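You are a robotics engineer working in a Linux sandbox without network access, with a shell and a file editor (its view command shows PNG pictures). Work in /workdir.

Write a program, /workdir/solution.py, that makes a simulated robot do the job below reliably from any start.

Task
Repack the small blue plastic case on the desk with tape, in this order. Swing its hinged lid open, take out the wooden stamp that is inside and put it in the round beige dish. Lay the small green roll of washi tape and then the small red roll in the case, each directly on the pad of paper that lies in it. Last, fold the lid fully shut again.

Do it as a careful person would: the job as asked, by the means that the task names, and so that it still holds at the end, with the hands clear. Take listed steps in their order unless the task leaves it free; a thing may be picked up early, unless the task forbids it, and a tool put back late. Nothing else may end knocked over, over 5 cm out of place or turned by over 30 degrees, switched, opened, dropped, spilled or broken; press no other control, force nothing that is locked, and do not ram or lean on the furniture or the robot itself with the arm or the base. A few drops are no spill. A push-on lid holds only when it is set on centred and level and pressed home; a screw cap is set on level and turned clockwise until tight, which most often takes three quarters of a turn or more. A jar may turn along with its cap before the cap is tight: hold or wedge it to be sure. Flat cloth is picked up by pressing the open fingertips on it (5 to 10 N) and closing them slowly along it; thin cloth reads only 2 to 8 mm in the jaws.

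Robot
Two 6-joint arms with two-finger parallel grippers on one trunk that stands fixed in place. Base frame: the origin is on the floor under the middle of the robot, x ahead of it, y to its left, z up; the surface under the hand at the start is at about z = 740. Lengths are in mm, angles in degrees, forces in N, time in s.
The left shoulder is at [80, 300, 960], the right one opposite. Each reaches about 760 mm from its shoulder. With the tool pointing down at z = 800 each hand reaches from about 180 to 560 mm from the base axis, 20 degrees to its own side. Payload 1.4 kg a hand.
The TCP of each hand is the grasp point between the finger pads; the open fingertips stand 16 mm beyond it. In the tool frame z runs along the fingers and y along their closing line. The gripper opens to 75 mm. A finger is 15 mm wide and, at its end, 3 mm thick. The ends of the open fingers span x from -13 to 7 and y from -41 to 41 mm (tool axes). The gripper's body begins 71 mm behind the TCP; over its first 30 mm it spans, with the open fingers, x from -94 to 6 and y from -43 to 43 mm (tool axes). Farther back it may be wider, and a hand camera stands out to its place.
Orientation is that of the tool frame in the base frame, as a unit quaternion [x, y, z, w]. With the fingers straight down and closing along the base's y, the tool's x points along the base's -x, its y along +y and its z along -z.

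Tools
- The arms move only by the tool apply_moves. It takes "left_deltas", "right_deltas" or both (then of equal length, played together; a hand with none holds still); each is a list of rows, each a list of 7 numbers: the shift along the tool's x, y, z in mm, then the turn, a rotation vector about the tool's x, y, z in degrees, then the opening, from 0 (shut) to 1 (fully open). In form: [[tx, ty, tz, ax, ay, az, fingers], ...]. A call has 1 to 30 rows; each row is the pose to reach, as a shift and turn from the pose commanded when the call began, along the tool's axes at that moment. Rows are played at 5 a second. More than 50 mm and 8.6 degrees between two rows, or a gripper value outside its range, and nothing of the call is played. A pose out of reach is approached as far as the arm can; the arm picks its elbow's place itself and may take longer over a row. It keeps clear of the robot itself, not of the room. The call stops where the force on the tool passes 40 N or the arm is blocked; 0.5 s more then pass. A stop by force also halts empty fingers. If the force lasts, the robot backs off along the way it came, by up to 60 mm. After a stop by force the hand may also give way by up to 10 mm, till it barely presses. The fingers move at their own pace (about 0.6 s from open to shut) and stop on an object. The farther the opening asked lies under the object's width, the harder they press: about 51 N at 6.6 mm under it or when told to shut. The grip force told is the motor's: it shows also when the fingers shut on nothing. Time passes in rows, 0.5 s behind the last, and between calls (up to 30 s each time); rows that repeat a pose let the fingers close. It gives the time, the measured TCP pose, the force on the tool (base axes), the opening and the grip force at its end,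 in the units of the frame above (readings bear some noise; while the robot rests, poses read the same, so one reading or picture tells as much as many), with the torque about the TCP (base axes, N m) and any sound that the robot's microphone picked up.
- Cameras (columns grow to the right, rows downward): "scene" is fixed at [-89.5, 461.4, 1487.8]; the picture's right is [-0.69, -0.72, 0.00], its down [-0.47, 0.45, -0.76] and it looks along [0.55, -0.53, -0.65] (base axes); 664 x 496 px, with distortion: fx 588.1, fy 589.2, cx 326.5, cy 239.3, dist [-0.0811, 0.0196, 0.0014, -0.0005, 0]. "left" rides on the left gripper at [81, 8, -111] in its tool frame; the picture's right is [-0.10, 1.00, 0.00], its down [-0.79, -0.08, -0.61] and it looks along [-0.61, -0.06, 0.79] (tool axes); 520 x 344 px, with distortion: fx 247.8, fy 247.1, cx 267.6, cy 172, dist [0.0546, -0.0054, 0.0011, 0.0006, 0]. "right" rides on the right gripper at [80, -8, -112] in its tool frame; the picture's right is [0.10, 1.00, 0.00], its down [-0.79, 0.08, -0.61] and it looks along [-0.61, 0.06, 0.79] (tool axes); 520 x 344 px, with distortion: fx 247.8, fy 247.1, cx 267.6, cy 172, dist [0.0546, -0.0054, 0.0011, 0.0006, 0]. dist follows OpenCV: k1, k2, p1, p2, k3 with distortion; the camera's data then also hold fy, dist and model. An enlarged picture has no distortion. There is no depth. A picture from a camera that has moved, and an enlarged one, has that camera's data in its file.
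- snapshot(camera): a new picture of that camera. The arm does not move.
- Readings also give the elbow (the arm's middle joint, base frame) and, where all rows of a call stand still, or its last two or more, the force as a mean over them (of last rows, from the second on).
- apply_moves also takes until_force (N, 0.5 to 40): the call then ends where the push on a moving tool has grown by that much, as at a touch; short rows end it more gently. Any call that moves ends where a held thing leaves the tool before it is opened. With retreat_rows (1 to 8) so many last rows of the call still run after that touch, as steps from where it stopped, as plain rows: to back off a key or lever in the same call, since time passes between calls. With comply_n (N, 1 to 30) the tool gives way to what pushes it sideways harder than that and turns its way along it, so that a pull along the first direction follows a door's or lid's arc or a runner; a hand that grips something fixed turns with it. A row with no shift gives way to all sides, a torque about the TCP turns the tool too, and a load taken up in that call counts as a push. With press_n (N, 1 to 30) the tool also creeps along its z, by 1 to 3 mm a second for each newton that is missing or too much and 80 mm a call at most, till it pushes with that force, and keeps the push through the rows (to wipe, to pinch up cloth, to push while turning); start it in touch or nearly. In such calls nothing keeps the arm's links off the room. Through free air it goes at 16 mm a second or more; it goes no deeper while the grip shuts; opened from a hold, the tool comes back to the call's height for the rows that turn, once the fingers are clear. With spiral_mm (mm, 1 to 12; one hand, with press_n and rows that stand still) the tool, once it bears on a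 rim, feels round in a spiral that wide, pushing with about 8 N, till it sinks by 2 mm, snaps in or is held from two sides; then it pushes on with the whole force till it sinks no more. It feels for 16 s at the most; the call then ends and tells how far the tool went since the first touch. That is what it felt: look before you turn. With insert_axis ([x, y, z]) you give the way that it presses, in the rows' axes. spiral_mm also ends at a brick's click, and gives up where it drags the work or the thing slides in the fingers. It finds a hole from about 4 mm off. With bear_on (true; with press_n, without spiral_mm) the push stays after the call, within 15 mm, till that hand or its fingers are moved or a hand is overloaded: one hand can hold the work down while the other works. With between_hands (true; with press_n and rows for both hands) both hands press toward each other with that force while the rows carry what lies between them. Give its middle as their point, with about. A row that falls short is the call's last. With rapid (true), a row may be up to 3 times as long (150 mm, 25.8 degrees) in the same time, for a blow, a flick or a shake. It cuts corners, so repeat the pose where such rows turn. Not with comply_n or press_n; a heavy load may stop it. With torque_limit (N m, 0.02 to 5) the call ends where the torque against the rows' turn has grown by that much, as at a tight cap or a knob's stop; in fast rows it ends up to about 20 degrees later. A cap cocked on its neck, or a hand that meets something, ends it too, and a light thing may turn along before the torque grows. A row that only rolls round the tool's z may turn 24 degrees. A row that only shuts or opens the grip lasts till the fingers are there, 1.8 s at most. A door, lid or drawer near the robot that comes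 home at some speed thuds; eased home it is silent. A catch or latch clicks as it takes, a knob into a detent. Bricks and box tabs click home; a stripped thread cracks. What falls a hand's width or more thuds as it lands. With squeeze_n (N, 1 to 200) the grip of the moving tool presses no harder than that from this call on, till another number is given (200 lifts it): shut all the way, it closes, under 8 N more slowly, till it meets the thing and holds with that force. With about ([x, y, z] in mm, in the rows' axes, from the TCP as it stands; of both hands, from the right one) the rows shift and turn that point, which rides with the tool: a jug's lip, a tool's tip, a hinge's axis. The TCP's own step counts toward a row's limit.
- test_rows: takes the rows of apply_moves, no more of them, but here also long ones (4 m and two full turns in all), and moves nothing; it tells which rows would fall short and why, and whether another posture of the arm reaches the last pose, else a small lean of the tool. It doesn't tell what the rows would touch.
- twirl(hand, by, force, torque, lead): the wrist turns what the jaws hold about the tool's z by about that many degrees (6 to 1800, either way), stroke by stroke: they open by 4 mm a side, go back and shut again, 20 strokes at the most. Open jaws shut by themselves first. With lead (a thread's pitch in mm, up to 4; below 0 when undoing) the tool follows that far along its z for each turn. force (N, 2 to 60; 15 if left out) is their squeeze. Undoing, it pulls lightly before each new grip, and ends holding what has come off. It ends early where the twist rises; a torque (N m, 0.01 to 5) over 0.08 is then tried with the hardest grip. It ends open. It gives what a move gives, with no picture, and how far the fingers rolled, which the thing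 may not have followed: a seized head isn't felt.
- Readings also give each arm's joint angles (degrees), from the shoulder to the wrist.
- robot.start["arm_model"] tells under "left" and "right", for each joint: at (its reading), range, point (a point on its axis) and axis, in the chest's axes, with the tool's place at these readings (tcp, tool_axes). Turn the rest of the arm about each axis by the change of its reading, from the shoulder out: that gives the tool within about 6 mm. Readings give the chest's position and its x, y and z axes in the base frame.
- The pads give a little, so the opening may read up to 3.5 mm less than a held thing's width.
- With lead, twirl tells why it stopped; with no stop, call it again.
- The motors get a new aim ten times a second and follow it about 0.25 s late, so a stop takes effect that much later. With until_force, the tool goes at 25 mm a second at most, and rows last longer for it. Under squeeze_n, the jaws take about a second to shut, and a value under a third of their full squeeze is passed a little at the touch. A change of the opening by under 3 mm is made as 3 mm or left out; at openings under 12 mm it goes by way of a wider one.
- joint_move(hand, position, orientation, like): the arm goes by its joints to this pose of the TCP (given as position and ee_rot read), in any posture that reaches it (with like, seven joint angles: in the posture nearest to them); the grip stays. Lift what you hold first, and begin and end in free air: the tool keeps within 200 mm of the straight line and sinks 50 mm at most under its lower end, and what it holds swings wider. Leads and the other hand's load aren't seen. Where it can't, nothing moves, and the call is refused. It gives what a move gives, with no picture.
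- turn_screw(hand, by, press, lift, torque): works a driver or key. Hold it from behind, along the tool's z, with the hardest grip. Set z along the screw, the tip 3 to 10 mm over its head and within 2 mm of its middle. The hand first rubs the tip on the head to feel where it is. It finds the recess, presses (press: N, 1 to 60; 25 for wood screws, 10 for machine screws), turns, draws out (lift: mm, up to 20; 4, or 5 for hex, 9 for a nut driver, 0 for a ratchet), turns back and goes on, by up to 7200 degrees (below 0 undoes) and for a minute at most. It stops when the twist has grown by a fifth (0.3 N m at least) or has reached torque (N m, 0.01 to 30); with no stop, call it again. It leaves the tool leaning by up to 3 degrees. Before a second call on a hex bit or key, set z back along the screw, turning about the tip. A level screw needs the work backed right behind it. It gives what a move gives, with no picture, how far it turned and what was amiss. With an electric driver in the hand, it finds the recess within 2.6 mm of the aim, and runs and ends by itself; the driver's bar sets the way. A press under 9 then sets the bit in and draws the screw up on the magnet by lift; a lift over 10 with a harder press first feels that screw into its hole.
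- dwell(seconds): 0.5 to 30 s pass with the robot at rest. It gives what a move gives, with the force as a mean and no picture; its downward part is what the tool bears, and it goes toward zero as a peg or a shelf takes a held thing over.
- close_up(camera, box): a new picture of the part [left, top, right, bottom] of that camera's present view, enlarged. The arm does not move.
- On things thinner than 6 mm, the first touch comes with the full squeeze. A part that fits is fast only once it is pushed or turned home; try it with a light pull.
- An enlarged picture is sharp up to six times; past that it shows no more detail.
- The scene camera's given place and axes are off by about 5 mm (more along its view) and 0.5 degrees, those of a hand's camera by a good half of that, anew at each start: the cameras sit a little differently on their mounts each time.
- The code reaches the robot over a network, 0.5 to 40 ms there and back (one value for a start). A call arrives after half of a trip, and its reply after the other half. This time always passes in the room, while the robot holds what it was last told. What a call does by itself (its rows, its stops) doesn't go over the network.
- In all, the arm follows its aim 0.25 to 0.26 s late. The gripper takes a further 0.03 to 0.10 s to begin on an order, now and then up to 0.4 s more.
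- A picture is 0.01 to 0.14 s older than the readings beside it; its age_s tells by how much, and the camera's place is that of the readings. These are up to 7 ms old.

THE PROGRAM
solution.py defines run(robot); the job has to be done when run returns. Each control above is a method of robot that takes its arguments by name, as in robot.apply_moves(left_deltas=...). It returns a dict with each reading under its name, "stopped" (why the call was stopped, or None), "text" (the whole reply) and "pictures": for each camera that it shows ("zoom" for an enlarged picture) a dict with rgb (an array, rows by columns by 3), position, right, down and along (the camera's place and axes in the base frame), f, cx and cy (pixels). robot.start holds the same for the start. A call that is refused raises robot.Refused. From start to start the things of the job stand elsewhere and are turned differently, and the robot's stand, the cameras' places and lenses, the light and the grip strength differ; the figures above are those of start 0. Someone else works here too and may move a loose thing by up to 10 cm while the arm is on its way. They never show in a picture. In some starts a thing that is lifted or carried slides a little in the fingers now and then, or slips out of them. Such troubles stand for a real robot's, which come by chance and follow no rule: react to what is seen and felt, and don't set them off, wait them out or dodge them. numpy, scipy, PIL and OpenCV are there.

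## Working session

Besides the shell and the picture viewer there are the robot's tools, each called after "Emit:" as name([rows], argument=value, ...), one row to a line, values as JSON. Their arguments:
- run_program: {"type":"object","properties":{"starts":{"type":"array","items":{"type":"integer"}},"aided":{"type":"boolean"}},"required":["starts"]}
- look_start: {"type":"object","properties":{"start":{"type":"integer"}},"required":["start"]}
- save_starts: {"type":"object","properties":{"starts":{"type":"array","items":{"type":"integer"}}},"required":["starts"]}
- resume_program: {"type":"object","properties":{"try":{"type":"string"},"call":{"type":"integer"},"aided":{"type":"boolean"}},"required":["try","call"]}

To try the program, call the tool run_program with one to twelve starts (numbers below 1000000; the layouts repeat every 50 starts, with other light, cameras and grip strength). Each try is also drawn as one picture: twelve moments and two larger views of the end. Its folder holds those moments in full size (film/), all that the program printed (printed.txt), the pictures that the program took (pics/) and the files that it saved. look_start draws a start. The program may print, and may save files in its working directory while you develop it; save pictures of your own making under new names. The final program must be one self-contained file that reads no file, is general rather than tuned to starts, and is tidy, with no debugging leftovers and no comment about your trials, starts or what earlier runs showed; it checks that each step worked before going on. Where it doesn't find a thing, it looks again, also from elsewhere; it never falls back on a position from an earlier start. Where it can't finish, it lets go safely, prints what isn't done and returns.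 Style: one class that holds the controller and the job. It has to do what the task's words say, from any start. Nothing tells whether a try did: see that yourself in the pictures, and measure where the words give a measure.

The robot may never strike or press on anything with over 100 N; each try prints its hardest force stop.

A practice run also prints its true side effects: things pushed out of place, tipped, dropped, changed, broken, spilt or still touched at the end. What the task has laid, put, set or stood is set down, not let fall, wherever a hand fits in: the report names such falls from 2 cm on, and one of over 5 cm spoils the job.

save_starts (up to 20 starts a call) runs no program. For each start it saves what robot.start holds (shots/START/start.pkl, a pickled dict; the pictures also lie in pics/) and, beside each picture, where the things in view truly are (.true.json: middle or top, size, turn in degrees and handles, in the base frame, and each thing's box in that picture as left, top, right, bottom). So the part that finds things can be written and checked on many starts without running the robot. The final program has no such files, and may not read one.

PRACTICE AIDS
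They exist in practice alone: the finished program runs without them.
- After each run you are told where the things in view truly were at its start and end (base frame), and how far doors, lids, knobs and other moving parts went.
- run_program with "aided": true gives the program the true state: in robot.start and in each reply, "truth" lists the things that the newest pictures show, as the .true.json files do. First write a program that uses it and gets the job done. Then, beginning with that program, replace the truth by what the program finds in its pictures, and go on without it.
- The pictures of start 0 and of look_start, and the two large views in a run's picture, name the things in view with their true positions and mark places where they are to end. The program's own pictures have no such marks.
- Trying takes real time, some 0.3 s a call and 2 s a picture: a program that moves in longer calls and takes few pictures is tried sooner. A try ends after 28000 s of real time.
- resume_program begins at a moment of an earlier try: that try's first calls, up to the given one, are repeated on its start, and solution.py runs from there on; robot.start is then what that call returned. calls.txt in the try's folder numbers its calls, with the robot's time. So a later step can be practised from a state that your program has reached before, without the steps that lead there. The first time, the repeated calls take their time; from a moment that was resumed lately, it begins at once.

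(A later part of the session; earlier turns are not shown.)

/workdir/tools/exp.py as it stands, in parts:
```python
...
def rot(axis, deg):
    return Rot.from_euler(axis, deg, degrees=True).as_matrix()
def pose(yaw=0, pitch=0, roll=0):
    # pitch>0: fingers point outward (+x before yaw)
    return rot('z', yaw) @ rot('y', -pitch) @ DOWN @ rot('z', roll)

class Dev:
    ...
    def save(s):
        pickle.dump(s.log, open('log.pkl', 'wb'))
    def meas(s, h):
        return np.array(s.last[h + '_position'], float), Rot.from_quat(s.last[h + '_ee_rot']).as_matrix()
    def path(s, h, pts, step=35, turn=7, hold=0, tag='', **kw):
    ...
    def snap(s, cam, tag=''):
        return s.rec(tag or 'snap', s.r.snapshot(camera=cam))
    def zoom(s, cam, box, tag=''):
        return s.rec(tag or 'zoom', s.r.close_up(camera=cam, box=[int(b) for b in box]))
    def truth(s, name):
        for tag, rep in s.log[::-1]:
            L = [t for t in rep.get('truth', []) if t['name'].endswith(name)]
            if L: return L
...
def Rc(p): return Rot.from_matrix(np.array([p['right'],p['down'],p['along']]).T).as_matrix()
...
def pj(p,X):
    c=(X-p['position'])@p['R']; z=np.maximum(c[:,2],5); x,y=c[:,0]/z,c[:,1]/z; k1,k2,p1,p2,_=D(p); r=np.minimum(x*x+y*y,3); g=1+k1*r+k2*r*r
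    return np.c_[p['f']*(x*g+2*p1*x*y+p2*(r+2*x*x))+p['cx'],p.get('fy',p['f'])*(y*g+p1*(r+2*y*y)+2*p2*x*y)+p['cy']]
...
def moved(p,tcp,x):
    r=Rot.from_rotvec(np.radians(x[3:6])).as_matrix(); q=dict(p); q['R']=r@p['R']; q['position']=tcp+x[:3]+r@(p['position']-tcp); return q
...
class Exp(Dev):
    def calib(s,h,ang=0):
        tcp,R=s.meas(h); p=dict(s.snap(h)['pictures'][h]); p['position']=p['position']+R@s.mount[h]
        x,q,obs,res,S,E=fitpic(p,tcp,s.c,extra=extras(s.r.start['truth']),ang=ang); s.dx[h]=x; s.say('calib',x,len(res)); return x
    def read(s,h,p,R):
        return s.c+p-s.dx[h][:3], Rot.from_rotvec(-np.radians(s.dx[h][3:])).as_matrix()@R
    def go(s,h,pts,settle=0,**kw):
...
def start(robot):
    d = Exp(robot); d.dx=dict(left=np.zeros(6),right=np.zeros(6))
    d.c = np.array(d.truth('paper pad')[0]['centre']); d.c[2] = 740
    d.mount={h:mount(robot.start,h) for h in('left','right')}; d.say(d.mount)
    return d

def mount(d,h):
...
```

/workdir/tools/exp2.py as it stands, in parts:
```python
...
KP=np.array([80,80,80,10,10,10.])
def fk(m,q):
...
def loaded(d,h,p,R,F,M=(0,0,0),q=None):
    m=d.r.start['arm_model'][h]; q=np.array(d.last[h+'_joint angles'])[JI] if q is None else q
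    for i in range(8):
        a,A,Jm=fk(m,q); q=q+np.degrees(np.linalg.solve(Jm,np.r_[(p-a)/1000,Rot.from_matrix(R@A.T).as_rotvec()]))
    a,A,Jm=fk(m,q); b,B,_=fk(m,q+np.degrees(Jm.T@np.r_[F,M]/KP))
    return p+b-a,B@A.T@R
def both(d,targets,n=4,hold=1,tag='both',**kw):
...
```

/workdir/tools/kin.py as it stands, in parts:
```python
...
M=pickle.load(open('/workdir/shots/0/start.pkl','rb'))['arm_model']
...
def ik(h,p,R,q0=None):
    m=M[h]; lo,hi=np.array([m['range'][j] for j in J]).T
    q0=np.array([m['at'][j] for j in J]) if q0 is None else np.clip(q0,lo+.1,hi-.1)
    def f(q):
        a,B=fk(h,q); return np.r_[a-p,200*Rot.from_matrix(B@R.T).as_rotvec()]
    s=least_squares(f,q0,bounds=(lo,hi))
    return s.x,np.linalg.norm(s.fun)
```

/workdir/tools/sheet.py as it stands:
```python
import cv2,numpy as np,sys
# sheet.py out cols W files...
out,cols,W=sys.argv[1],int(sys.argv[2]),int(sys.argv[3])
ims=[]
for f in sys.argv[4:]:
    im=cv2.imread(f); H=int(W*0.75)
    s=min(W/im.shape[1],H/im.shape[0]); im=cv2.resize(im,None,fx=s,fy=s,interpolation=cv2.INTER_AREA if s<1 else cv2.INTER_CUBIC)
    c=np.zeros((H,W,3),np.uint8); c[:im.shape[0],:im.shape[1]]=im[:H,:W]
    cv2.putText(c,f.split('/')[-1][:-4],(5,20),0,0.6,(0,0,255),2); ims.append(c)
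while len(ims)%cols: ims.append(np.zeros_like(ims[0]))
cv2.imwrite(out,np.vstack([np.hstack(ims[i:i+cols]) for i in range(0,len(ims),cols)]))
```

Emit:
run_program(starts=[19], aided=true)

```text
start 19: the program ran to its end; ended at 39 s after 49 calls; force stops 0; side effects: project case is still touched; project case lid is still touched; picture: runs/012_start19/film.png
truly, at the start (base frame, mm): autumn leaves project case lid middle [509.0, 20.0, 798.0], turned to -0.0 degrees (shut 0.0, open 170.0); rubber stamp middle [510.0, 20.0, 771.0], turned -180.0 degrees; sorting dish middle [478.0, 200.0, 758.0], turned 101.0 degrees; washi tape middle [470.0, -187.0, 747.0], turned -57.0 degrees; paper pad middle [510.0, 20.0, 750.0], turned -90.0 degrees; washi tape middle [618.0, -183.0, 747.0], turned -28.0 degrees; class card middle [450.0, -380.0, 741.0], turned -180.0 degrees; sequin packet middle [586.0, 435.0, 875.0], turned 179.0 degrees; sequin packet middle [582.0, 437.0, 846.0], turned 180.0 degrees; sequin packet middle [586.0, 436.0, 817.0], turned 178.0 degrees; sequin packet middle [581.0, 443.0, 788.0], turned -179.0 degrees; basket middle [585.0, 440.0, 802.0], turned -90.0 degrees; sequin packet middle [582.0, 439.0, 759.0], turned -178.0 degrees; stapler arm middle [685.0, 289.0, 781.0], turned to -0.0 degrees (shut 0.0, open 9.0); stapler middle [685.0, 290.0, 756.0], turned -100.0 degrees; project case middle [510.0, 20.0, 768.0], turned -90.0 degrees
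truly, at the end (base frame, mm): autumn leaves project case lid middle [514.0, 23.0, 805.0], turned to 0.0 degrees (shut 0.0, open 170.0); rubber stamp middle [517.0, 24.0, 778.0], turned -174.0 degrees; sorting dish middle [478.0, 200.0, 758.0], turned 101.0 degrees; washi tape middle [470.0, -187.0, 747.0], turned -57.0 degrees; paper pad middle [519.0, 24.0, 757.0], turned -84.0 degrees; washi tape middle [618.0, -183.0, 747.0], turned -28.0 degrees; project case middle [518.0, 23.0, 775.0], turned -84.0 degrees; clips carton middle [710.0, 150.0, 785.0], turned -90.0 degrees; coloured pencil middle [696.0, 148.0, 910.0], turned -117.0 degrees; pen cup middle [710.0, 155.0, 890.0], turned 180.0 degrees; coloured pencil middle [708.0, 140.0, 910.0], turned -56.0 degrees; coloured pencil middle [698.0, 164.0, 910.0], turned -176.0 degrees; class card middle [450.0, -380.0, 741.0], turned -180.0 degrees; coloured pencil middle [722.0, 146.0, 910.0], turned 4.0 degrees; gem box middle [715.0, -15.0, 982.0], turned -90.0 degrees; coloured pencil middle [712.0, 170.0, 910.0], turned 124.0 degrees
truly, parts that move: autumn leaves project case lid turns from 0 (shut) to 170 (open) degrees: -0 at the start, -0 to -0 on the way, 0 at the end; stapler arm turns from 0 (shut) to 9 (open) degrees: -0 at the start, -0 to -0 on the way, -0 at the end
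```

```bash
cd /workdir; cat runs/012_start19/out.txt | cut -c1-220
```

```text
{'left': array([ 0.4, -1.4, -1.8]), 'right': array([-2.1, -1.9,  2.2])}
 r 2.6 cmd [395. -30. 870.] err [-2.4 -3.1  2.2] F [-4.3, -3.7, -0.2] w 75.0 0.1 lid -0.0 [582.0, 20.0, 797.0] [0.0, 1.0, 0.0]
      at [-117.4  -53.1  132.2] want [-115  -50  130]
calib [-8.2 -0.6 -0.6  4.3  0.6 -0.8] 247
 r 4.7 cmd [403. -89. 831.] err [-2.7 -0.8 -2.8] F [5.8, 2.8, -2.9] w 53.0 0.0 lid -0.0 [582.0, 20.0, 797.0] [0.0, 1.0, 0.0]
      at [-117.7 -110.8   87.2] want [-115 -110   90]
calib [-6.6 -2.5  3.1  3.7  0.2  0.4] 183
 r 6.7 cmd [417. -77. 787.] err [-1.4  2.6  3.7] F [0.2, -0.6, 2.1] w 0.0 36.7 lid -0.0 [582.0, 20.0, 797.0] [0.0, 1.0, 0.0]
      at [-101.4  -97.4   53.7] want [-100 -100   50]
 l 10.0 cmd [400.  20. 845.] err [ 1.2 -0.3  3. ] F [0.8, -0.2, 1.1] w 60.0 0.0 lid -0.0 [582.0, 20.0, 797.0] [0.0, 1.0, 0.0]
      at [-108.8   -0.3  108. ] want [-110    0  105]
calib [-10.7  -4.3   4.   -2.6  -4.3   1.6] 202
 l 11.3 cmd [416.  24. 821.] err [-0.5  1.3 -0.4] F [-4.2, 2.6, 0.9] w 60.0 0.1 lid -0.0 [582.0, 20.0, 797.0] [0.0, 1.0, 0.0]
      at [-105.5    1.3   84.6] want [-105    0   85]
calib [-8.6 -5.6  4.5 -2.6 -3.1  1.3] 171
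 l 12.6 cmd [422.  26. 794.] err [ 2.7 -2.4  4.2] F [-1.3, -0.1, 0.9] w 60.0 0.1 lid -0.0 [582.0, 20.0, 797.0] [0.0, 1.0, 0.0]
settle l 13.5 cmd [419.  28. 789.] err [ 3.5 -2.9  4.1] F [-0.5, -0.5, 2.1] w 60.0 0.1 lid -0.0 [582.0, 20.0, 797.0] [0.0, 1.0, 0.0]
      at [-96.3  -0.5  58. ] want [-97   0  58]
 l 15.2 cmd [432.  26. 794.] err [-1.8  0.4  0.9] F [-3.6, 2.5, 1.1] w 60.0 0.1 lid -0.0 [582.0, 20.0, 797.0] [0.0, 1.0, 0.0]
settle l 16.2 cmd [434.  25. 793.] err [-3.4  0.7  0.5] F [-3.7, 1.4, 1.8] w 60.0 0.1 lid -0.0 [582.0, 20.0, 797.0] [0.0, 1.0, 0.0]
settle l 17.1 cmd [435.  25. 793.] err [-3.8  0.9  1.3] F [-3.7, 1.8, 1.1] w 60.0 0.0 lid -0.0 [583.0, 20.0, 797.0] [0.01, 1.0, 0.0]
      at [-86.9   0.1  58.8] want [-86.5   0.   58. ]
 l 18.8 cmd [435.  25. 793.] err [-2.5  0.3  1.9] F [-4.3, 1.4, 1.0] w 39.0 49.8 lid -0.0 [585.0, 19.0, 797.0] [-0.01, 1.0, 0.0]
 r 20.2 cmd [429. -37. 768.] err [-1.9 -3.1  1.8] F [-2.6, -2.9, 1.2] w 0.0 36.1 lid -0.0 [586.0, 20.0, 797.0] [-0.01, 1.0, 0.0]
settle r 21.1 cmd [431. -33. 766.] err [-1.8 -4.9  0.9] F [-2.6, -3.1, 2.1] w 0.0 36.7 lid -0.0 [586.0, 20.0, 797.0] [-0.01, 1.0, 0.0]
settle r 22.1 cmd [431. -32. 767.] err [-1.7 -6.7 -0.1] F [-2.1, -3.1, 1.3] w 0.0 36.4 lid -0.0 [586.0, 20.0, 797.0] [-0.01, 1.0, 0.0]
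      at [-87.5 -60.8  29.7] want [-87.6 -59.1  30.7]
 r 23.4 cmd [437. -37. 768.] err [-3.4 -1.6 -0.9] F [-3.0, -2.4, 1.9] w 0.0 36.5 lid -0.0 [586.0, 21.0, 797.0] [-0.01, 1.0, 0.0]
settle r 24.3 cmd [440. -35. 768.] err [-3.5 -2.  -1.3] F [-3.1, -1.7, 2.7] w 0.0 36.3 lid 0.0 [586.0, 21.0, 797.0] [-0.01, 1.0, 0.0]
      at [-79.8 -59.5  30.2] want [-79.6 -59.1  30.7]
P3 L0 25.7 None lid 0.0 [587.0, 21.0, 797.0] [-0.01, 1.0, 0.0]
     l [-87.   -1.4  59.2] F [0.6, 1.4, -0.4] M [-0.14, -0.15, 0.15] w 39.0 cmd-meas [-17.   3. -11.] [ 1.5  3.6 -1.9]
     r [-75.  -60.4  32.3] F [-2.3, -1.7, 0.2] M [0.01, 0.02, 0.05] w 0.0 cmd-meas [16.  1. 12.] [ 0.8 -3.7 -1.1]
P6 L1 27.1 None lid -0.0 [587.0, 21.0, 797.0] [-0.01, 1.0, 0.0]
     l [-87.6  -1.7  59.1] F [4.0, 0.5, 1.1] M [-0.02, -0.06, 0.27] w 39.0 cmd-meas [-32.   3. -17.] [ 2.1  6.4 -3.9]
     r [-74.1 -61.4  32.8] F [-3.9, -0.6, -1.4] M [0.04, 0.17, 0.07] w 0.0 cmd-meas [35.  2. 27.] [ 1.9 -8.  -2.5]
P9 L3 28.4 None lid 0.0 [586.0, 21.0, 797.0] [-0.01, 1.0, 0.0]
     l [-88.5  -2.1  59. ] F [8.7, -0.4, -0.5] M [0.05, 0.04, 0.28] w 39.0 cmd-meas [-42.  -1. -17.] [ 1.9  8.2 -5.8]
     r [-73.5 -61.9  32.5] F [-7.7, -0.3, 2.6] M [0.07, 0.1, 0.05] w 0.0 cmd-meas [45. -4. 31.] [  1.1 -10.   -4.3]
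P12 L6 29.8 None lid 0.0 [586.0, 20.0, 798.0] [-0.01, 1.0, 0.0]
     l [-88.9  -2.6  59.1] F [10.2, -0.9, -0.3] M [0.17, -0.06, 0.52] w 39.0 cmd-meas [-47. -11. -12.] [ 0.4  8.9 -7.4]
     r [-73.1 -62.4  32.2] F [-10.2, -0.2, 4.1] M [0.1, 0.08, 0.15] w 0.0 cmd-meas [ 52. -13.  29.] [ -0.2 -11.   -6. ]
P14 L8 31.2 None lid 0.0 [586.0, 22.0, 800.0] [-0.03, 1.0, 0.0]
     l [-89.5  -3.5  59.6] F [10.4, 1.2, 0.3] M [0.15, -0.01, 0.55] w 39.0 cmd-meas [-51. -16.  -9.] [-0.6  9.1 -8.6]
     r [-72.2 -63.6  32. ] F [-12.3, 0.4, 5.8] M [0.06, 0.07, 0.11] w 0.0 cmd-meas [ 55. -19.  27.] [ -0.9 -11.4  -7.1]
P16 L10 32.5 None lid 0.0 [586.0, 23.0, 802.0] [-0.05, 1.0, 0.0]
     l [-90.3  -5.4  60. ] F [13.2, 0.7, -1.3] M [0.14, 0.1, 0.61] w 39.0 cmd-meas [-55. -21.  -5.] [-1.2  9.4 -9.6]
     r [-70.5 -65.9  31.5] F [-14.2, -0.3, 6.2] M [0.27, -0.14, 0.16] w 0.0 cmd-meas [ 57. -23.  26.] [ -1.6 -11.8  -8.1]
P18 L12 33.9 None lid 0.0 [586.0, 24.0, 803.0] [-0.06, 1.0, 0.0]
     l [-91.2  -5.9  59.7] F [13.9, 2.1, -4.3] M [0.16, 0.11, 0.65] w 39.0 cmd-meas [-58. -27.  -1.] [ -2.1   9.7 -10.9]
     r [-70.  -66.4  31.2] F [-14.4, -1.2, 7.4] M [0.36, -0.2, 0.28] w 0.0 cmd-meas [ 61. -29.  25.] [ -2.4 -12.2  -9.5]
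P20 L14 35.2 None lid 0.0 [586.0, 26.0, 804.0] [-0.07, 1.0, 0.0]
     l [-91.5  -6.1  59.8] F [15.6, 2.1, -5.0] M [0.19, 0.23, 0.75] w 39.0 cmd-meas [-63. -33.   3.] [ -3.1  10.  -12.3]
     r [-69.2 -66.5  31. ] F [-17.5, -0.8, 10.6] M [0.42, -0.23, 0.29] w 0.0 cmd-meas [ 64. -36.  24.] [ -3.5 -12.6 -10.7]
P22 L16 36.6 None lid 0.0 [586.0, 27.0, 805.0] [-0.07, 1.0, 0.0]
     l [-92.   -6.   60.2] F [17.9, 1.8, -7.5] M [0.24, 0.23, 0.78] w 39.0 cmd-meas [-67. -39.   6.] [ -4.1  10.4 -13.5]
     r [-68.6 -66.6  30.7] F [-16.9, -0.2, 10.7] M [0.54, -0.25, 0.4] w 0.0 cmd-meas [ 67. -43.  23.] [ -4.7 -12.9 -11.9]
P24 L18 38.0 None lid 0.0 [586.0, 29.0, 806.0] [-0.09, 1.0, 0.0]
     l [-91.8  -6.8  60.6] F [19.9, -0.4, -10.4] M [0.31, 0.4, 0.83] w 39.0 cmd-meas [-72. -44.  10.] [ -5.   10.9 -14.8]
     r [-66.9 -67.3  30.8] F [-21.0, -1.5, 13.0] M [0.67, -0.37, 0.61] w 0.0 cmd-meas [ 68. -49.  22.] [ -5.5 -13.1 -13.3]
P26 L20 39.3 None lid 0.0 [587.0, 31.0, 809.0] [-0.11, 0.99, -0.01]
     l [-91.6  -7.8  61.5] F [24.1, -0.4, -9.6] M [0.4, 0.56, 0.93] w 39.0 cmd-meas [-77. -49.  13.] [ -5.8  11.2 -16.1]
     r [-64.8 -68.1  31.5] F [-22.0, -0.7, 13.8] M [0.77, -0.55, 0.6] w 0.0 cmd-meas [ 69. -56.  20.] [ -6.4 -13.1 -14.9]
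```

```bash
cd /workdir; ls runs/012_start19/pics | grep png | tr '\n' ' '; python3 tools/sheet.py view/a.png 3 520 $(ls runs/012_start19/pics/*_right.png | sed -n '4p;5p;9p;16p') $(ls runs/012_start19/pics/*_scene.png | sed -n '2,3p')  $(ls runs/012_start19/pics/*_left.png | sed -n '4,6p')
```

```text
000_left.png 000_right.png 000_scene.png 002_right.png 004_right.png 008_left.png 010_left.png 017_left.png 020_left.png 024_right.png 028_right.png 029_scene.png 031_right.png 033_right.png 035_right.png 038_right.png 040_right.png 042_right.png 044_right.png 047_right.png 049_right.png 051_right.png 053_right.png 054_scene.png 055_left.png 
```

View /workdir/view/a.png

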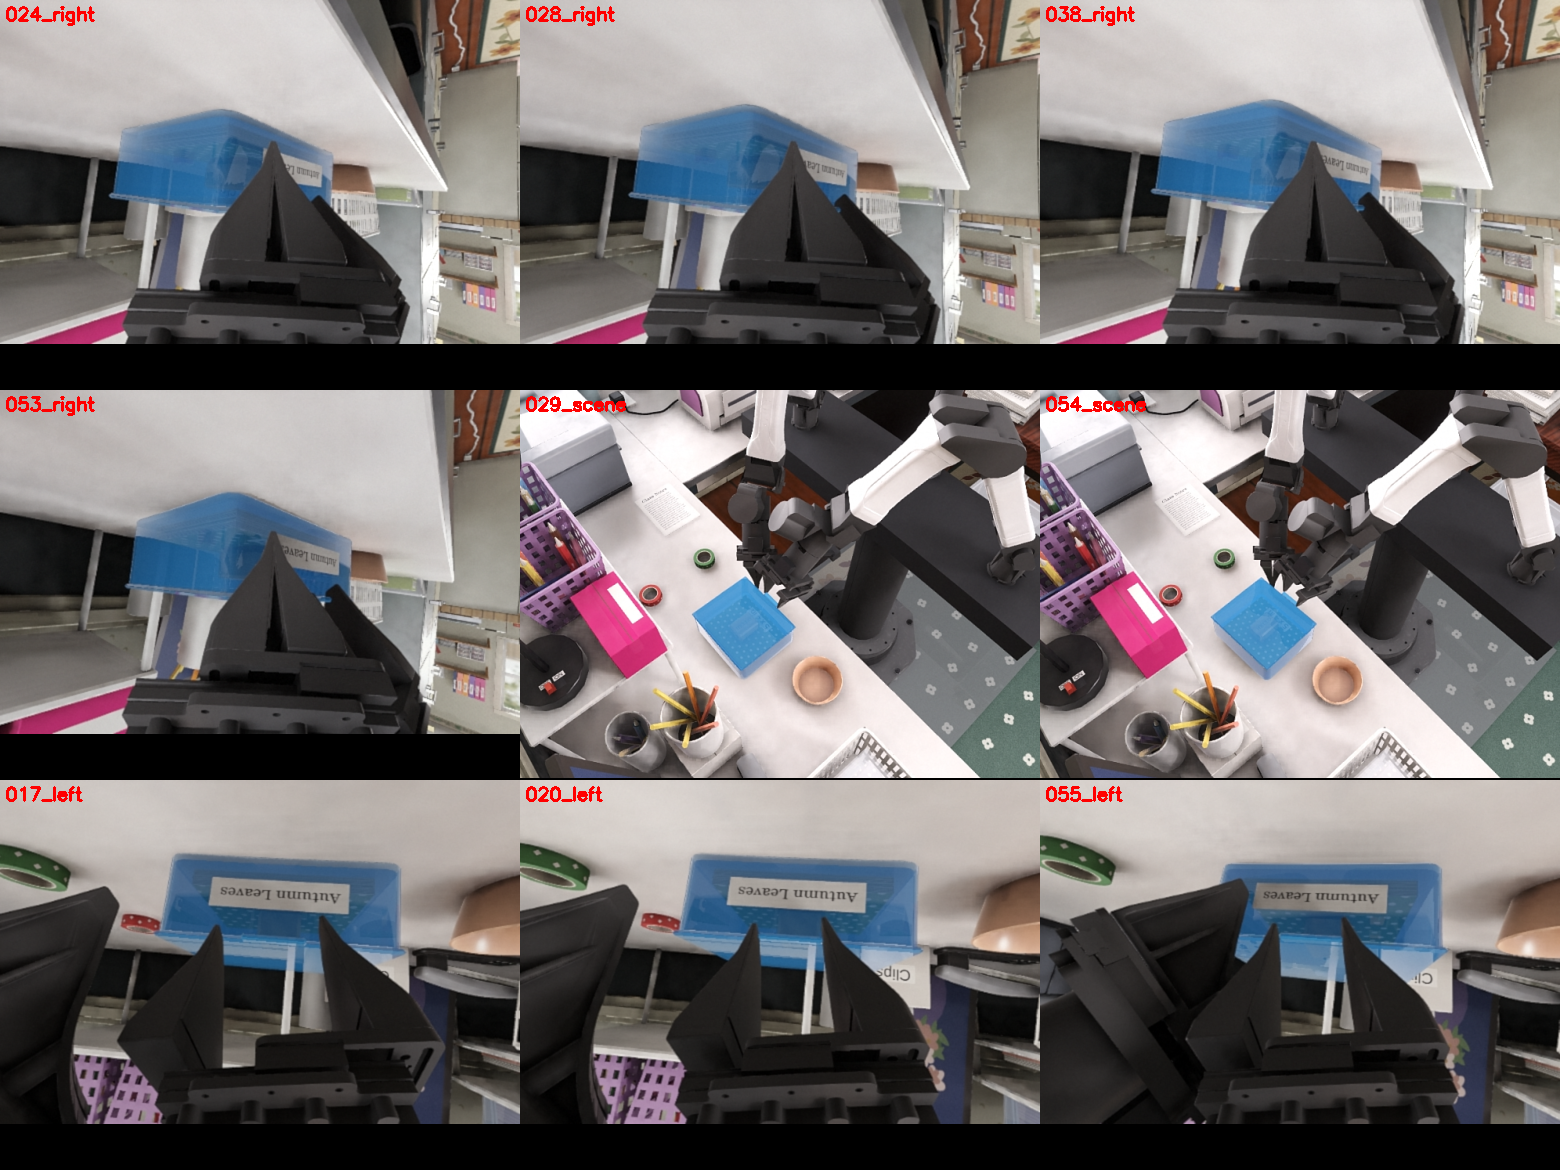

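```bash
cd /workdir; cat tools/exp.py tools/exp2.py > solution.py; cat >> solution.py <<'E'

def zoomat(d,h,X,half=40):
    tcp,R=d.meas(h); p=dict(d.snap(h)['pictures'][h]); p['position']=p['position']+R@d.mount[h]; p['R']=Rc(p)
    q=moved(p,tcp,d.dx[h]); u=pj(q,np.array([X])+d.c)[0]
    d.zoom(h,[u[0]-half*1.5,u[1]-half,u[0]+half*1.5,u[1]+half])
def run(robot):
    d = start(robot)
    h='right'
    d.go(h,[([-115,-50,130],pose(15,25))],hold=2); d.calib(h)
    d.go(h,[([-115,-110,90],pose(45,40))],hold=2); d.calib(h)
    d.go(h,[([-110,-10,45],pose(70,45))],hold=2); zoomat(d,h,[-74,0,55],30)
    d.go(h,[([-110,-10,35],pose(30,50))],hold=2); zoomat(d,h,[-74,0,55],35)
    d.go(h,[([-105,0,40],pose(0,50))],hold=2); zoomat(d,h,[-74,0,55],35)
    d.go(h,[([-95,0,100],pose(0,20))],hold=2); zoomat(d,h,[-74,0,55],35)
    d.go(h,[([-30,0,90],pose(0,0))],hold=2); zoomat(d,h,[-74,0,55],35)
    d.go(h,[([20,-100,110],pose(60,20)),([60,-100,90],pose(80,25))],hold=2); zoomat(d,h,[72,-70,55],35)
    d.save()
E
```

```text
(no output)
```

Emit:
run_program(starts=[19], aided=true)

```text
start 19: the program ran to its end; ended at 17 s after 22 calls; force stops 0; side effects: none; picture: runs/013_start19/film.png
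truly, at the start (base frame, mm): autumn leaves project case lid middle [509.0, 20.0, 798.0], turned to -0.0 degrees (shut 0.0, open 170.0); rubber stamp middle [510.0, 20.0, 771.0], turned -180.0 degrees; sorting dish middle [478.0, 200.0, 758.0], turned 101.0 degrees; washi tape middle [470.0, -187.0, 747.0], turned -57.0 degrees; paper pad middle [510.0, 20.0, 750.0], turned -90.0 degrees; washi tape middle [618.0, -183.0, 747.0], turned -28.0 degrees; class card middle [450.0, -380.0, 741.0], turned -180.0 degrees; sequin packet middle [586.0, 435.0, 875.0], turned 179.0 degrees; sequin packet middle [582.0, 437.0, 846.0], turned 180.0 degrees; sequin packet middle [586.0, 436.0, 817.0], turned 178.0 degrees; sequin packet middle [581.0, 443.0, 788.0], turned -179.0 degrees; basket middle [585.0, 440.0, 802.0], turned -90.0 degrees; sequin packet middle [582.0, 439.0, 759.0], turned -178.0 degrees; stapler arm middle [685.0, 289.0, 781.0], turned to -0.0 degrees (shut 0.0, open 9.0); stapler middle [685.0, 290.0, 756.0], turned -100.0 degrees; project case middle [510.0, 20.0, 768.0], turned -90.0 degrees
truly, at the end (base frame, mm): autumn leaves project case lid middle [513.0, 22.0, 798.0], turned to -0.0 degrees (shut 0.0, open 170.0); rubber stamp middle [513.0, 21.0, 771.0], turned 180.0 degrees; sorting dish middle [478.0, 200.0, 758.0], turned 101.0 degrees; washi tape middle [470.0, -187.0, 747.0], turned -57.0 degrees; paper pad middle [513.0, 21.0, 750.0], turned -90.0 degrees; washi tape middle [618.0, -183.0, 747.0], turned -28.0 degrees; project case middle [514.0, 22.0, 768.0], turned -91.0 degrees; gel pen middle [705.0, -159.0, 979.0], turned -31.0 degrees; gem box middle [715.0, -15.0, 982.0], turned -90.0 degrees; gel pen middle [748.0, -127.0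, 963.0], turned 75.0 degrees; gel pen middle [721.0, -155.0, 1006.0], turned -180.0 degrees; sequin packet middle [586.0, 435.0, 875.0], turned 179.0 degrees; sequin packet middle [582.0, 437.0, 846.0], turned 180.0 degrees; gel pen middle [717.0, -190.0, 1006.0], turned -177.0 degrees; basket middle [750.0, -155.0, 997.0], turned -90.0 degrees; sequin packet middle [586.0, 436.0, 817.0], turned 178.0 degrees
truly, parts that move: autumn leaves project case lid turns from 0 (shut) to 170 (open) degrees: -0 at the start, -0 to -0 on the way, -0 at the end; stapler arm turns from 0 (shut) to 9 (open) degrees: -0 at the start, -0 to -0 on the way, -0 at the end
```

```bash
cd /workdir; cat runs/013_start19/out.txt | cut -c1-150;  python3 tools/sheet.py view/a.png 2 720 runs/013_start19/pics/*zoom*.png
```

```text
{'left': array([ 0.4, -1.4, -1.8]), 'right': array([-2.1, -1.9,  2.2])}
 r 2.6 cmd [395. -30. 870.] err [-1.9 -3.3  2.5] F [-1.5, -1.0, -0.1] w 75.0 0.1 lid -0.0 [582.0, 20.0, 797.0] [0.0, 1.0, 0.0]
      at [-116.9  -53.3  132.5] want [-115  -50  130]
calib [-8.3 -0.3 -0.8  4.3  0.6 -0.8] 245
 r 4.7 cmd [403. -90. 831.] err [-3.4 -0.9 -2.8] F [3.3, 2.0, -1.7] w 75.0 0.0 lid -0.0 [582.0, 20.0, 797.0] [0.0, 1.0, 0.0]
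      at [-118.4 -110.9   87.2] want [-115 -110   90]
calib [-6.9 -2.2  3.1  3.8  0.1  0.4] 186
 r 6.5 cmd [407.  12. 782.] err [-3.7 -3.8  3.1] F [-2.9, -3.6, 1.6] w 75.0 0.1 lid -0.0 [584.0, 21.0, 797.0] [0.01, 1.0, 0.0]
      at [-113.7  -13.8   48.1] want [-110  -10   45]
 r 8.7 cmd [407.  12. 772.] err [ 0.7 -0.2  5.3] F [-0.5, -0.7, 1.7] w 75.0 0.0 lid -0.0 [586.0, 21.0, 797.0] [0.01, 1.0, 0.0]
      at [-109.3  -10.2   40.3] want [-110  -10   35]
 r 10.7 cmd [412.  22. 777.] err [0.5 0.1 3.4] F [-2.1, -3.4, 1.6] w 75.0 0.0 lid -0.0 [586.0, 21.0, 797.0] [0.01, 1.0, 0.0]
      at [-104.5    0.1   43.4] want [-105    0   40]
 r 12.7 cmd [422.  22. 837.] err [-0.2  0.2  2.4] F [-4.6, -4.4, -0.3] w 75.0 0.1 lid -0.0 [586.0, 21.0, 797.0] [0.01, 1.0, 0.0]
      at [-95.2   0.2 102.4] want [-95   0 100]
STOPPED None ['right hand out of reach, approached as far as the arm can: row 2 (row 2: joint 4 at its end (1 is at the shoulder); short by 10.0 mm an
 r 13.8 cmd [487.  22. 827.] err [-31.8  -3.5   7.1] F [-1.5, -1.3, 2.4] w 75.0 0.1 lid -0.0 [586.0, 21.0, 797.0] [0.01, 1.0, 0.0]
      at [-61.8  -3.5  97.1] want [-30   0  90]
STOPPED None ["right hand out of reach, approached as far as the arm can: row 12 (row 12: the arm can't take that pose from this posture; short by 11.
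 r 16.9 cmd [577. -78. 827.] err [-17.8   1.3 -14.8] F [4.4, 2.1, -1.9] w 75.0 0.0 lid -0.0 [586.0, 21.0, 797.0] [0.01, 1.0, 0.0]
      at [ 42.2 -98.7  75.2] want [  60 -100   90]
```

View /workdir/view/a.png

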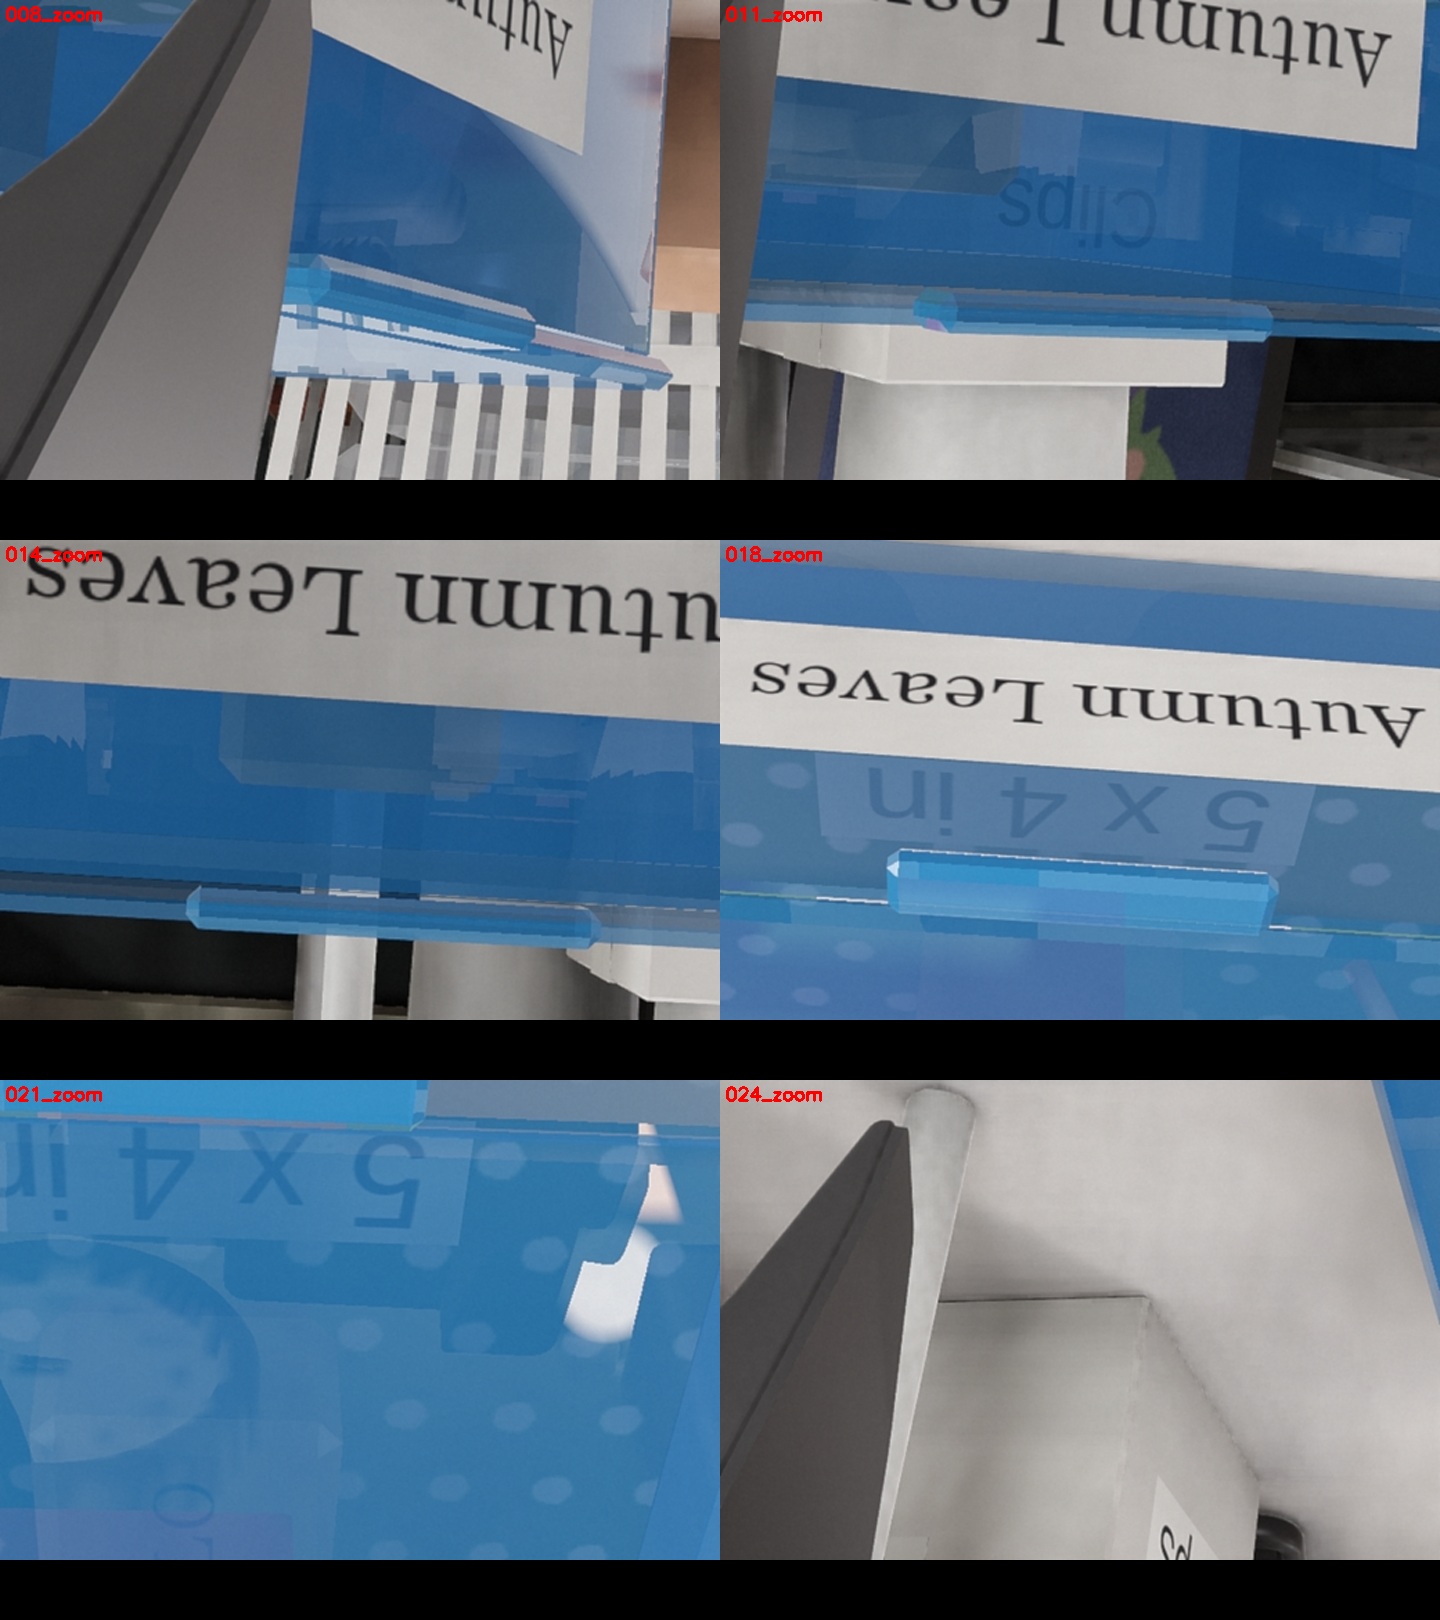

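```bash
cd /workdir; cat > /tmp/c.py <<'E'
import sys; sys.path.insert(0,'/workdir/tools')
import kin, numpy as np
from scipy.spatial.transform import Rotation as Rot
exec(open('/workdir/tools/exp2.py').read())
np.set_printoptions(precision=0,suppress=True)
for c in ([410,20],[460,70],[510,-30],[510,70]):
  for yaw,pitch,roll in [(70,60,-90),(60,55,-90),(60,55,-60),(50,55,-60),(50,50,-45),(60,48,0),(70,60,90)]:
    R=kin.pose(yaw,pitch,roll); tip=np.array([c[0]-70,c[1]-32,782.]); p=tip-16*R[:,2]
    q,e=kin.ik('right',p,R); a,A,Jm=fk(kin.M['right'],q)
    F=np.array([20,0,-14.]); dq=np.degrees(Jm.T@np.r_[F,np.cross(.016*R[:,2],F)]/KP); b,B,_=fk(kin.M['right'],q+dq)
    print(c,(yaw,pitch,roll),'q',q,round(e,1),'dq',dq,'dp',b-a,round(np.linalg.norm(b-a)),'deg',round(np.degrees(Rot.from_matrix(B@A.T).magnitude())),'J4',kin.fk('right',q,pts=True)[3],'cam',p+R@[80,-8,-112]-[*c,740])
E
python3 /tmp/c.py
```

```text
[410, 20] (70, 60, -90) q [  40.   39.  156.  -71.   64. -106.] 0.0 dq [-4.  2. -2.  6. 18.  2.] dp [ 47. -68. -29.] 87 deg 23 J4 [ 198. -185.  914.] cam [ -31. -160.  113.]
[410, 20] (60, 55, -90) q [ 47.  33. 156. -63.  80. -97.] 0.0 dq [-4.  2. -2.  6. 15.  1.] dp [ 35. -65. -22.] 77 deg 19 J4 [ 186. -163.  930.] cam [ -51. -159.  122.]
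[410, 20] (60, 55, -60) q [ 47.  28. 153. -55.  79. -68.] 0.0 dq [-4.  2. -1.  3. 15. -1.] dp [ 41. -60. -12.] 74 deg 19 J4 [ 197. -155.  948.] cam [ -68. -176.   88.]
[410, 20] (50, 55, -60) q [ 52.  28. 152. -55.  92. -59.] 0.0 dq [-4.  2. -1.  4. 12. -1.] dp [ 31. -58. -14.] 67 deg 16 J4 [ 186. -140.  947.] cam [ -93. -174.   88.]
[410, 20] (50, 50, -45) q [ 50.  23. 147. -40.  90. -45.] 0.0 dq [-4.  2. -1.  0. 13. -2.] dp [ 41. -51.  -2.] 65 deg 16 J4 [ 203. -127.  971.] cam [-106. -172.   85.]
[410, 20] (60, 48, 0) q [ 41.  22. 141. -30.  76. -13.] 0.0 dq [-4.  2. -2. -6. 18. -4.] dp [ 73. -48.  10.] 88 deg 22 J4 [ 246. -139.  988.] cam [-137. -165.   68.]
[410, 20] (70, 60, 90) q [ 25.  39. 143. -52.  52.  63.] 0.0 dq [-4.  1. -3. -3. 25. -2.] dp [ 96. -53. -17.] 111 deg 28 J4 [ 275. -200.  920.] cam [-184. -113.   99.]
[460, 70] (70, 60, -90) q [  41.   41.  140.  -57.   65. -105.] 0.0 dq [-5.  3. -1.  6. 18.  2.] dp [ 46. -82. -38.] 101 deg 24 J4 [ 248. -136.  914.] cam [ -31. -160.  113.]
[460, 70] (60, 55, -90) q [ 47.  37. 139. -50.  79. -98.] 0.0 dq [-5.  3. -1.  6. 15.  1.] dp [ 37. -77. -31.] 91 deg 20 J4 [ 236. -113.  930.] cam [ -51. -159.  122.]
[460, 70] (60, 55, -60) q [ 46.  34. 136. -44.  79. -68.] 0.0 dq [-5.  3. -1.  3. 15. -1.] dp [ 43. -73. -21.] 87 deg 19 J4 [ 247. -105.  948.] cam [ -68. -176.   88.]
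[460, 70] (50, 55, -60) q [ 50.  35. 135. -45.  90. -60.] 0.0 dq [-5.  3. -1.  4. 12. -1.] dp [ 34. -70. -22.] 80 deg 17 J4 [234. -89. 947.] cam [ -93. -174.   88.]
[460, 70] (50, 50, -45) q [ 49.  32. 129. -31.  89. -45.] 0.0 dq [-5.  3. -1.  0. 13. -2.] dp [ 44. -63. -11.] 78 deg 16 J4 [252. -77. 971.] cam [-106. -172.   85.]
[460, 70] (60, 48, 0) q [ 42.  32. 123. -22.  76. -13.] 0.0 dq [-5.  3. -1. -5. 18. -4.] dp [ 74. -60.  -1.] 96 deg 22 J4 [297. -89. 988.] cam [-137. -165.   68.]
[460, 70] (70, 60, 90) q [ 29.  44. 126. -43.  55.  66.] 0.0 dq [-5.  2. -2. -2. 25. -2.] dp [ 92. -65. -29.] 116 deg 29 J4 [ 326. -154.  918.] cam [-184. -113.   99.]
[510, -30] (70, 60, -90) q [  21.   39.  141.  -50.   50. -118.] 5.8 dq [-3.  2. -3.  1. 19.  2.] dp [ 49. -67. -17.] 85 deg 22 J4 [ 289. -213.  920.] cam [ -31. -160.  113.]
[510, -30] (60, 55, -90) q [  26.   35.  143.  -47.   63. -111.] 0.0 dq [-3.  2. -2.  1. 15.  1.] dp [ 40. -61. -10.] 73 deg 18 J4 [ 276. -194.  934.] cam [ -51. -159.  122.]
[510, -30] (60, 55, -60) q [ 26.  31. 140. -41.  63. -81.] 0.0 dq [-3.  2. -2. -2. 15. -1.] dp [ 48. -56.   1.] 74 deg 18 J4 [ 288. -187.  952.] cam [ -68. -176.   88.]
[510, -30] (50, 55, -60) q [ 31.  32. 142. -47.  75. -71.] 0.0 dq [-3.  2. -2. -0. 12. -1.] dp [ 35. -52.  -2.] 63 deg 15 J4 [ 272. -173.  949.] cam [ -93. -174.   88.]
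[510, -30] (50, 50, -45) q [ 31.  29. 136. -33.  75. -58.] 0.0 dq [-3.  2. -2. -4. 12. -2.] dp [ 48. -46.  11.] 67 deg 16 J4 [ 292. -162.  972.] cam [-106. -172.   85.]
[510, -30] (60, 48, 0) q [ 24.  30. 125. -17.  64. -26.] 0.0 dq [ -3.   2.  -2. -11.  16.  -4.] dp [ 82. -49.  21.] 98 deg 23 J4 [ 342. -174.  992.] cam [-137. -165.   68.]
[510, -30] (70, 60, 90) q [ 11.  44. 121. -27.  42.  51.] 0.0 dq [-3.  2. -3. -9. 23. -2.] dp [ 92. -60. -16.] 111 deg 28 J4 [ 379. -235.  928.] cam [-184. -113.   99.]
[510, 70] (70, 60, -90) q [  36.   43.  130.  -48.   61. -109.] 0.0 dq [-5.  3. -1.  5. 18.  2.] dp [ 46. -85. -39.] 104 deg 24 J4 [ 295. -131.  916.] cam [ -31. -160.  113.]
[510, 70] (60, 55, -90) q [  41.   40.  129.  -43.   74. -101.] 0.0 dq [-5.  3. -1.  4. 15.  1.] dp [ 37. -80. -32.] 94 deg 20 J4 [ 282. -108.  931.] cam [ -51. -159.  122.]
[510, 70] (60, 55, -60) q [ 41.  38. 126. -37.  74. -71.] 0.0 dq [-5.  3. -1.  2. 15. -1.] dp [ 44. -75. -21.] 90 deg 19 J4 [ 294. -100.  949.] cam [ -68. -176.   88.]
[510, 70] (50, 55, -60) q [ 44.  38. 126. -39.  85. -63.] 0.0 dq [-5.  3. -1.  3. 12. -1.] dp [ 34. -72. -23.] 83 deg 17 J4 [280. -85. 947.] cam [ -93. -174.   88.]
[510, 70] (50, 50, -45) q [ 44.  37. 120. -26.  85. -49.] 0.0 dq [-5.  3. -1. -1. 13. -2.] dp [ 45. -65. -11.] 80 deg 16 J4 [298. -73. 971.] cam [-106. -172.   85.]
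[510, 70] (60, 48, 0) q [ 37.  38. 112. -15.  73. -16.] 0.0 dq [-5.  3. -1. -7. 17. -4.] dp [ 76. -64.  -1.] 100 deg 22 J4 [345. -86. 988.] cam [-137. -165.   68.]
[510, 70] (70, 60, 90) q [ 25.  49. 114. -33.  53.  64.] 0.0 dq [-5.  2. -2. -3. 25. -2.] dp [ 90. -70. -32.] 119 deg 29 J4 [ 375. -150.  920.] cam [-184. -113.   99.]
```

```bash
cd /workdir; cat tools/exp.py tools/exp2.py > solution.py; cat >> solution.py <<'E'

def run(robot):
    d = start(robot)
    h='right'; Rr=pose(68,58,-85)
    d.go(h,[([-115,-50,130],pose(15,25))],hold=2); d.calib(h)
    d.go(h,[([-115,-110,90],pose(45,40),0.7)],hold=2); d.calib(h)
    d.go(h,[([-115,-100,100],pose(55,50,-45),0.)],hold=2); d.calib(h)
    d.go(h,[([-105,-90,70],Rr,0.)],hold=2); d.snap(h)
    h='left'; R=rot('x',-5)@pose(0,40)
    d.go(h,[([-110,40,150],pose(-20,20)),([-110,0,105],R,0.8)],hold=2); d.calib(h)
    d.go(h,[([-105,0,85],R,0.8)],hold=2); d.calib(h)
    d.go(h,[([-97,0,61],R,0.8)],hold=2,settle=2)
    d.go(h,[([-86.5,0,61],R,0.8)],hold=2,settle=2,step=4); d.snap(h)
    d.path(h,[(d.cmd[h][0],None,0.)],hold=4); d.snap(h)
    yh=-33
    d.go('right',[(np.array([-88,yh,38])-16*Rr[:,2],Rr,0.)],hold=2,settle=2); d.snap('right'); d.snap('left')
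    d.go('right',[(np.array([-75,yh,38])-16*Rr[:,2],Rr,0.)],hold=2,settle=1,step=6); d.snap('right'); d.snap('scene')
    L0,R0=d.meas('left'),d.meas('right')
    tipr=16*R0[1][:,2]/1000; tipl=np.array([12,0,0])/1000
    for P,L in ((3,0),(6,2),(9,5),(12,8),(14,10),(16,12),(18,14),(20,17),(21,20),(22,23)):
        D=max(L-1,0)
        Fr=np.array([P,0,-D]); Fl=np.array([-P,0,L])
        Ml=np.array([yh*max(L-2,0),0,yh*P])/1000
        r=both(d,dict(left=(*loaded(d,'left',*L0,Fl,Ml+np.cross(tipl,Fl)),0),right=(*loaded(d,'right',*R0,Fr,np.cross(tipr,Fr)),0)),n=3,hold=1,tag=f'P{P} L{L}')
        d.snap('left')
        if d.truth('case lid')[0]['now']>3 or r['stopped']: break
    d.snap('scene'); d.snap('right')
    d.save()
E
```

```text
(no output)
```

Emit:
run_program(starts=[3], aided=true)

```text
start 3: the program ran to its end; ended at 32 s after 38 calls; force stops 0; side effects: none; picture: runs/014_start3/film.png
truly, at the start (base frame, mm): autumn leaves project case lid middle [459.0, 20.0, 798.0], turned to -0.0 degrees (shut 0.0, open 170.0); rubber stamp middle [460.0, 20.0, 771.0], turned -180.0 degrees; sorting dish middle [399.0, 187.0, 758.0], turned 163.0 degrees; washi tape middle [410.0, -233.0, 747.0], turned -90.0 degrees; paper pad middle [460.0, 20.0, 750.0], turned -90.0 degrees; washi tape middle [489.0, -167.0, 747.0], turned 136.0 degrees; class card middle [400.0, -380.0, 741.0], turned -180.0 degrees; sequin packet middle [536.0, 435.0, 875.0], turned 179.0 degrees; sequin packet middle [532.0, 437.0, 846.0], turned 180.0 degrees; sequin packet middle [536.0, 436.0, 817.0], turned 178.0 degrees; basket middle [535.0, 440.0, 802.0], turned -90.0 degrees; sequin packet middle [531.0, 443.0, 788.0], turned -179.0 degrees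; sequin packet middle [532.0, 439.0, 759.0], turned -178.0 degrees; stapler arm middle [635.0, 289.0, 781.0], turned to -0.0 degrees (shut 0.0, open 9.0); stapler middle [635.0, 290.0, 756.0], turned -100.0 degrees; coloured pencil middle [648.0, 164.0, 910.0], turned -176.0 degrees
truly, at the end (base frame, mm): autumn leaves project case lid middle [479.0, 19.0, 798.0], turned to -0.0 degrees (shut 0.0, open 170.0); rubber stamp middle [475.0, 17.0, 771.0], turned -171.0 degrees; sorting dish middle [399.0, 187.0, 758.0], turned 163.0 degrees; washi tape middle [410.0, -233.0, 747.0], turned -90.0 degrees; paper pad middle [477.0, 17.0, 750.0], turned -81.0 degrees; washi tape middle [489.0, -167.0, 747.0], turned 136.0 degrees; project case middle [480.0, 19.0, 768.0], turned -80.0 degrees; clips carton middle [660.0, 150.0, 785.0], turned -90.0 degrees; class card middle [400.0, -380.0, 741.0], turned -180.0 degrees; gem box middle [665.0, -15.0, 982.0], turned -90.0 degrees; coloured pencil middle [646.0, 148.0, 910.0], turned -117.0 degrees; gel pen middle [655.0, -159.0, 979.0], turned -31.0 degrees; pen cup middle [660.0, 155.0, 890.0], turned 180.0 degrees; coloured pencil middle [658.0, 140.0, 910.0], turned -56.0 degrees; coloured pencil middle [648.0, 164.0, 910.0], turned -176.0 degrees; coloured pencil middle [672.0, 146.0, 910.0], turned 4.0 degrees
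truly, parts that move: autumn leaves project case lid turns from 0 (shut) to 170 (open) degrees: -0 at the start, -0 to 0.1 on the way, -0 at the end; stapler arm turns from 0 (shut) to 9 (open) degrees: -0 at the start, -0 to -0 on the way, -0 at the end
```

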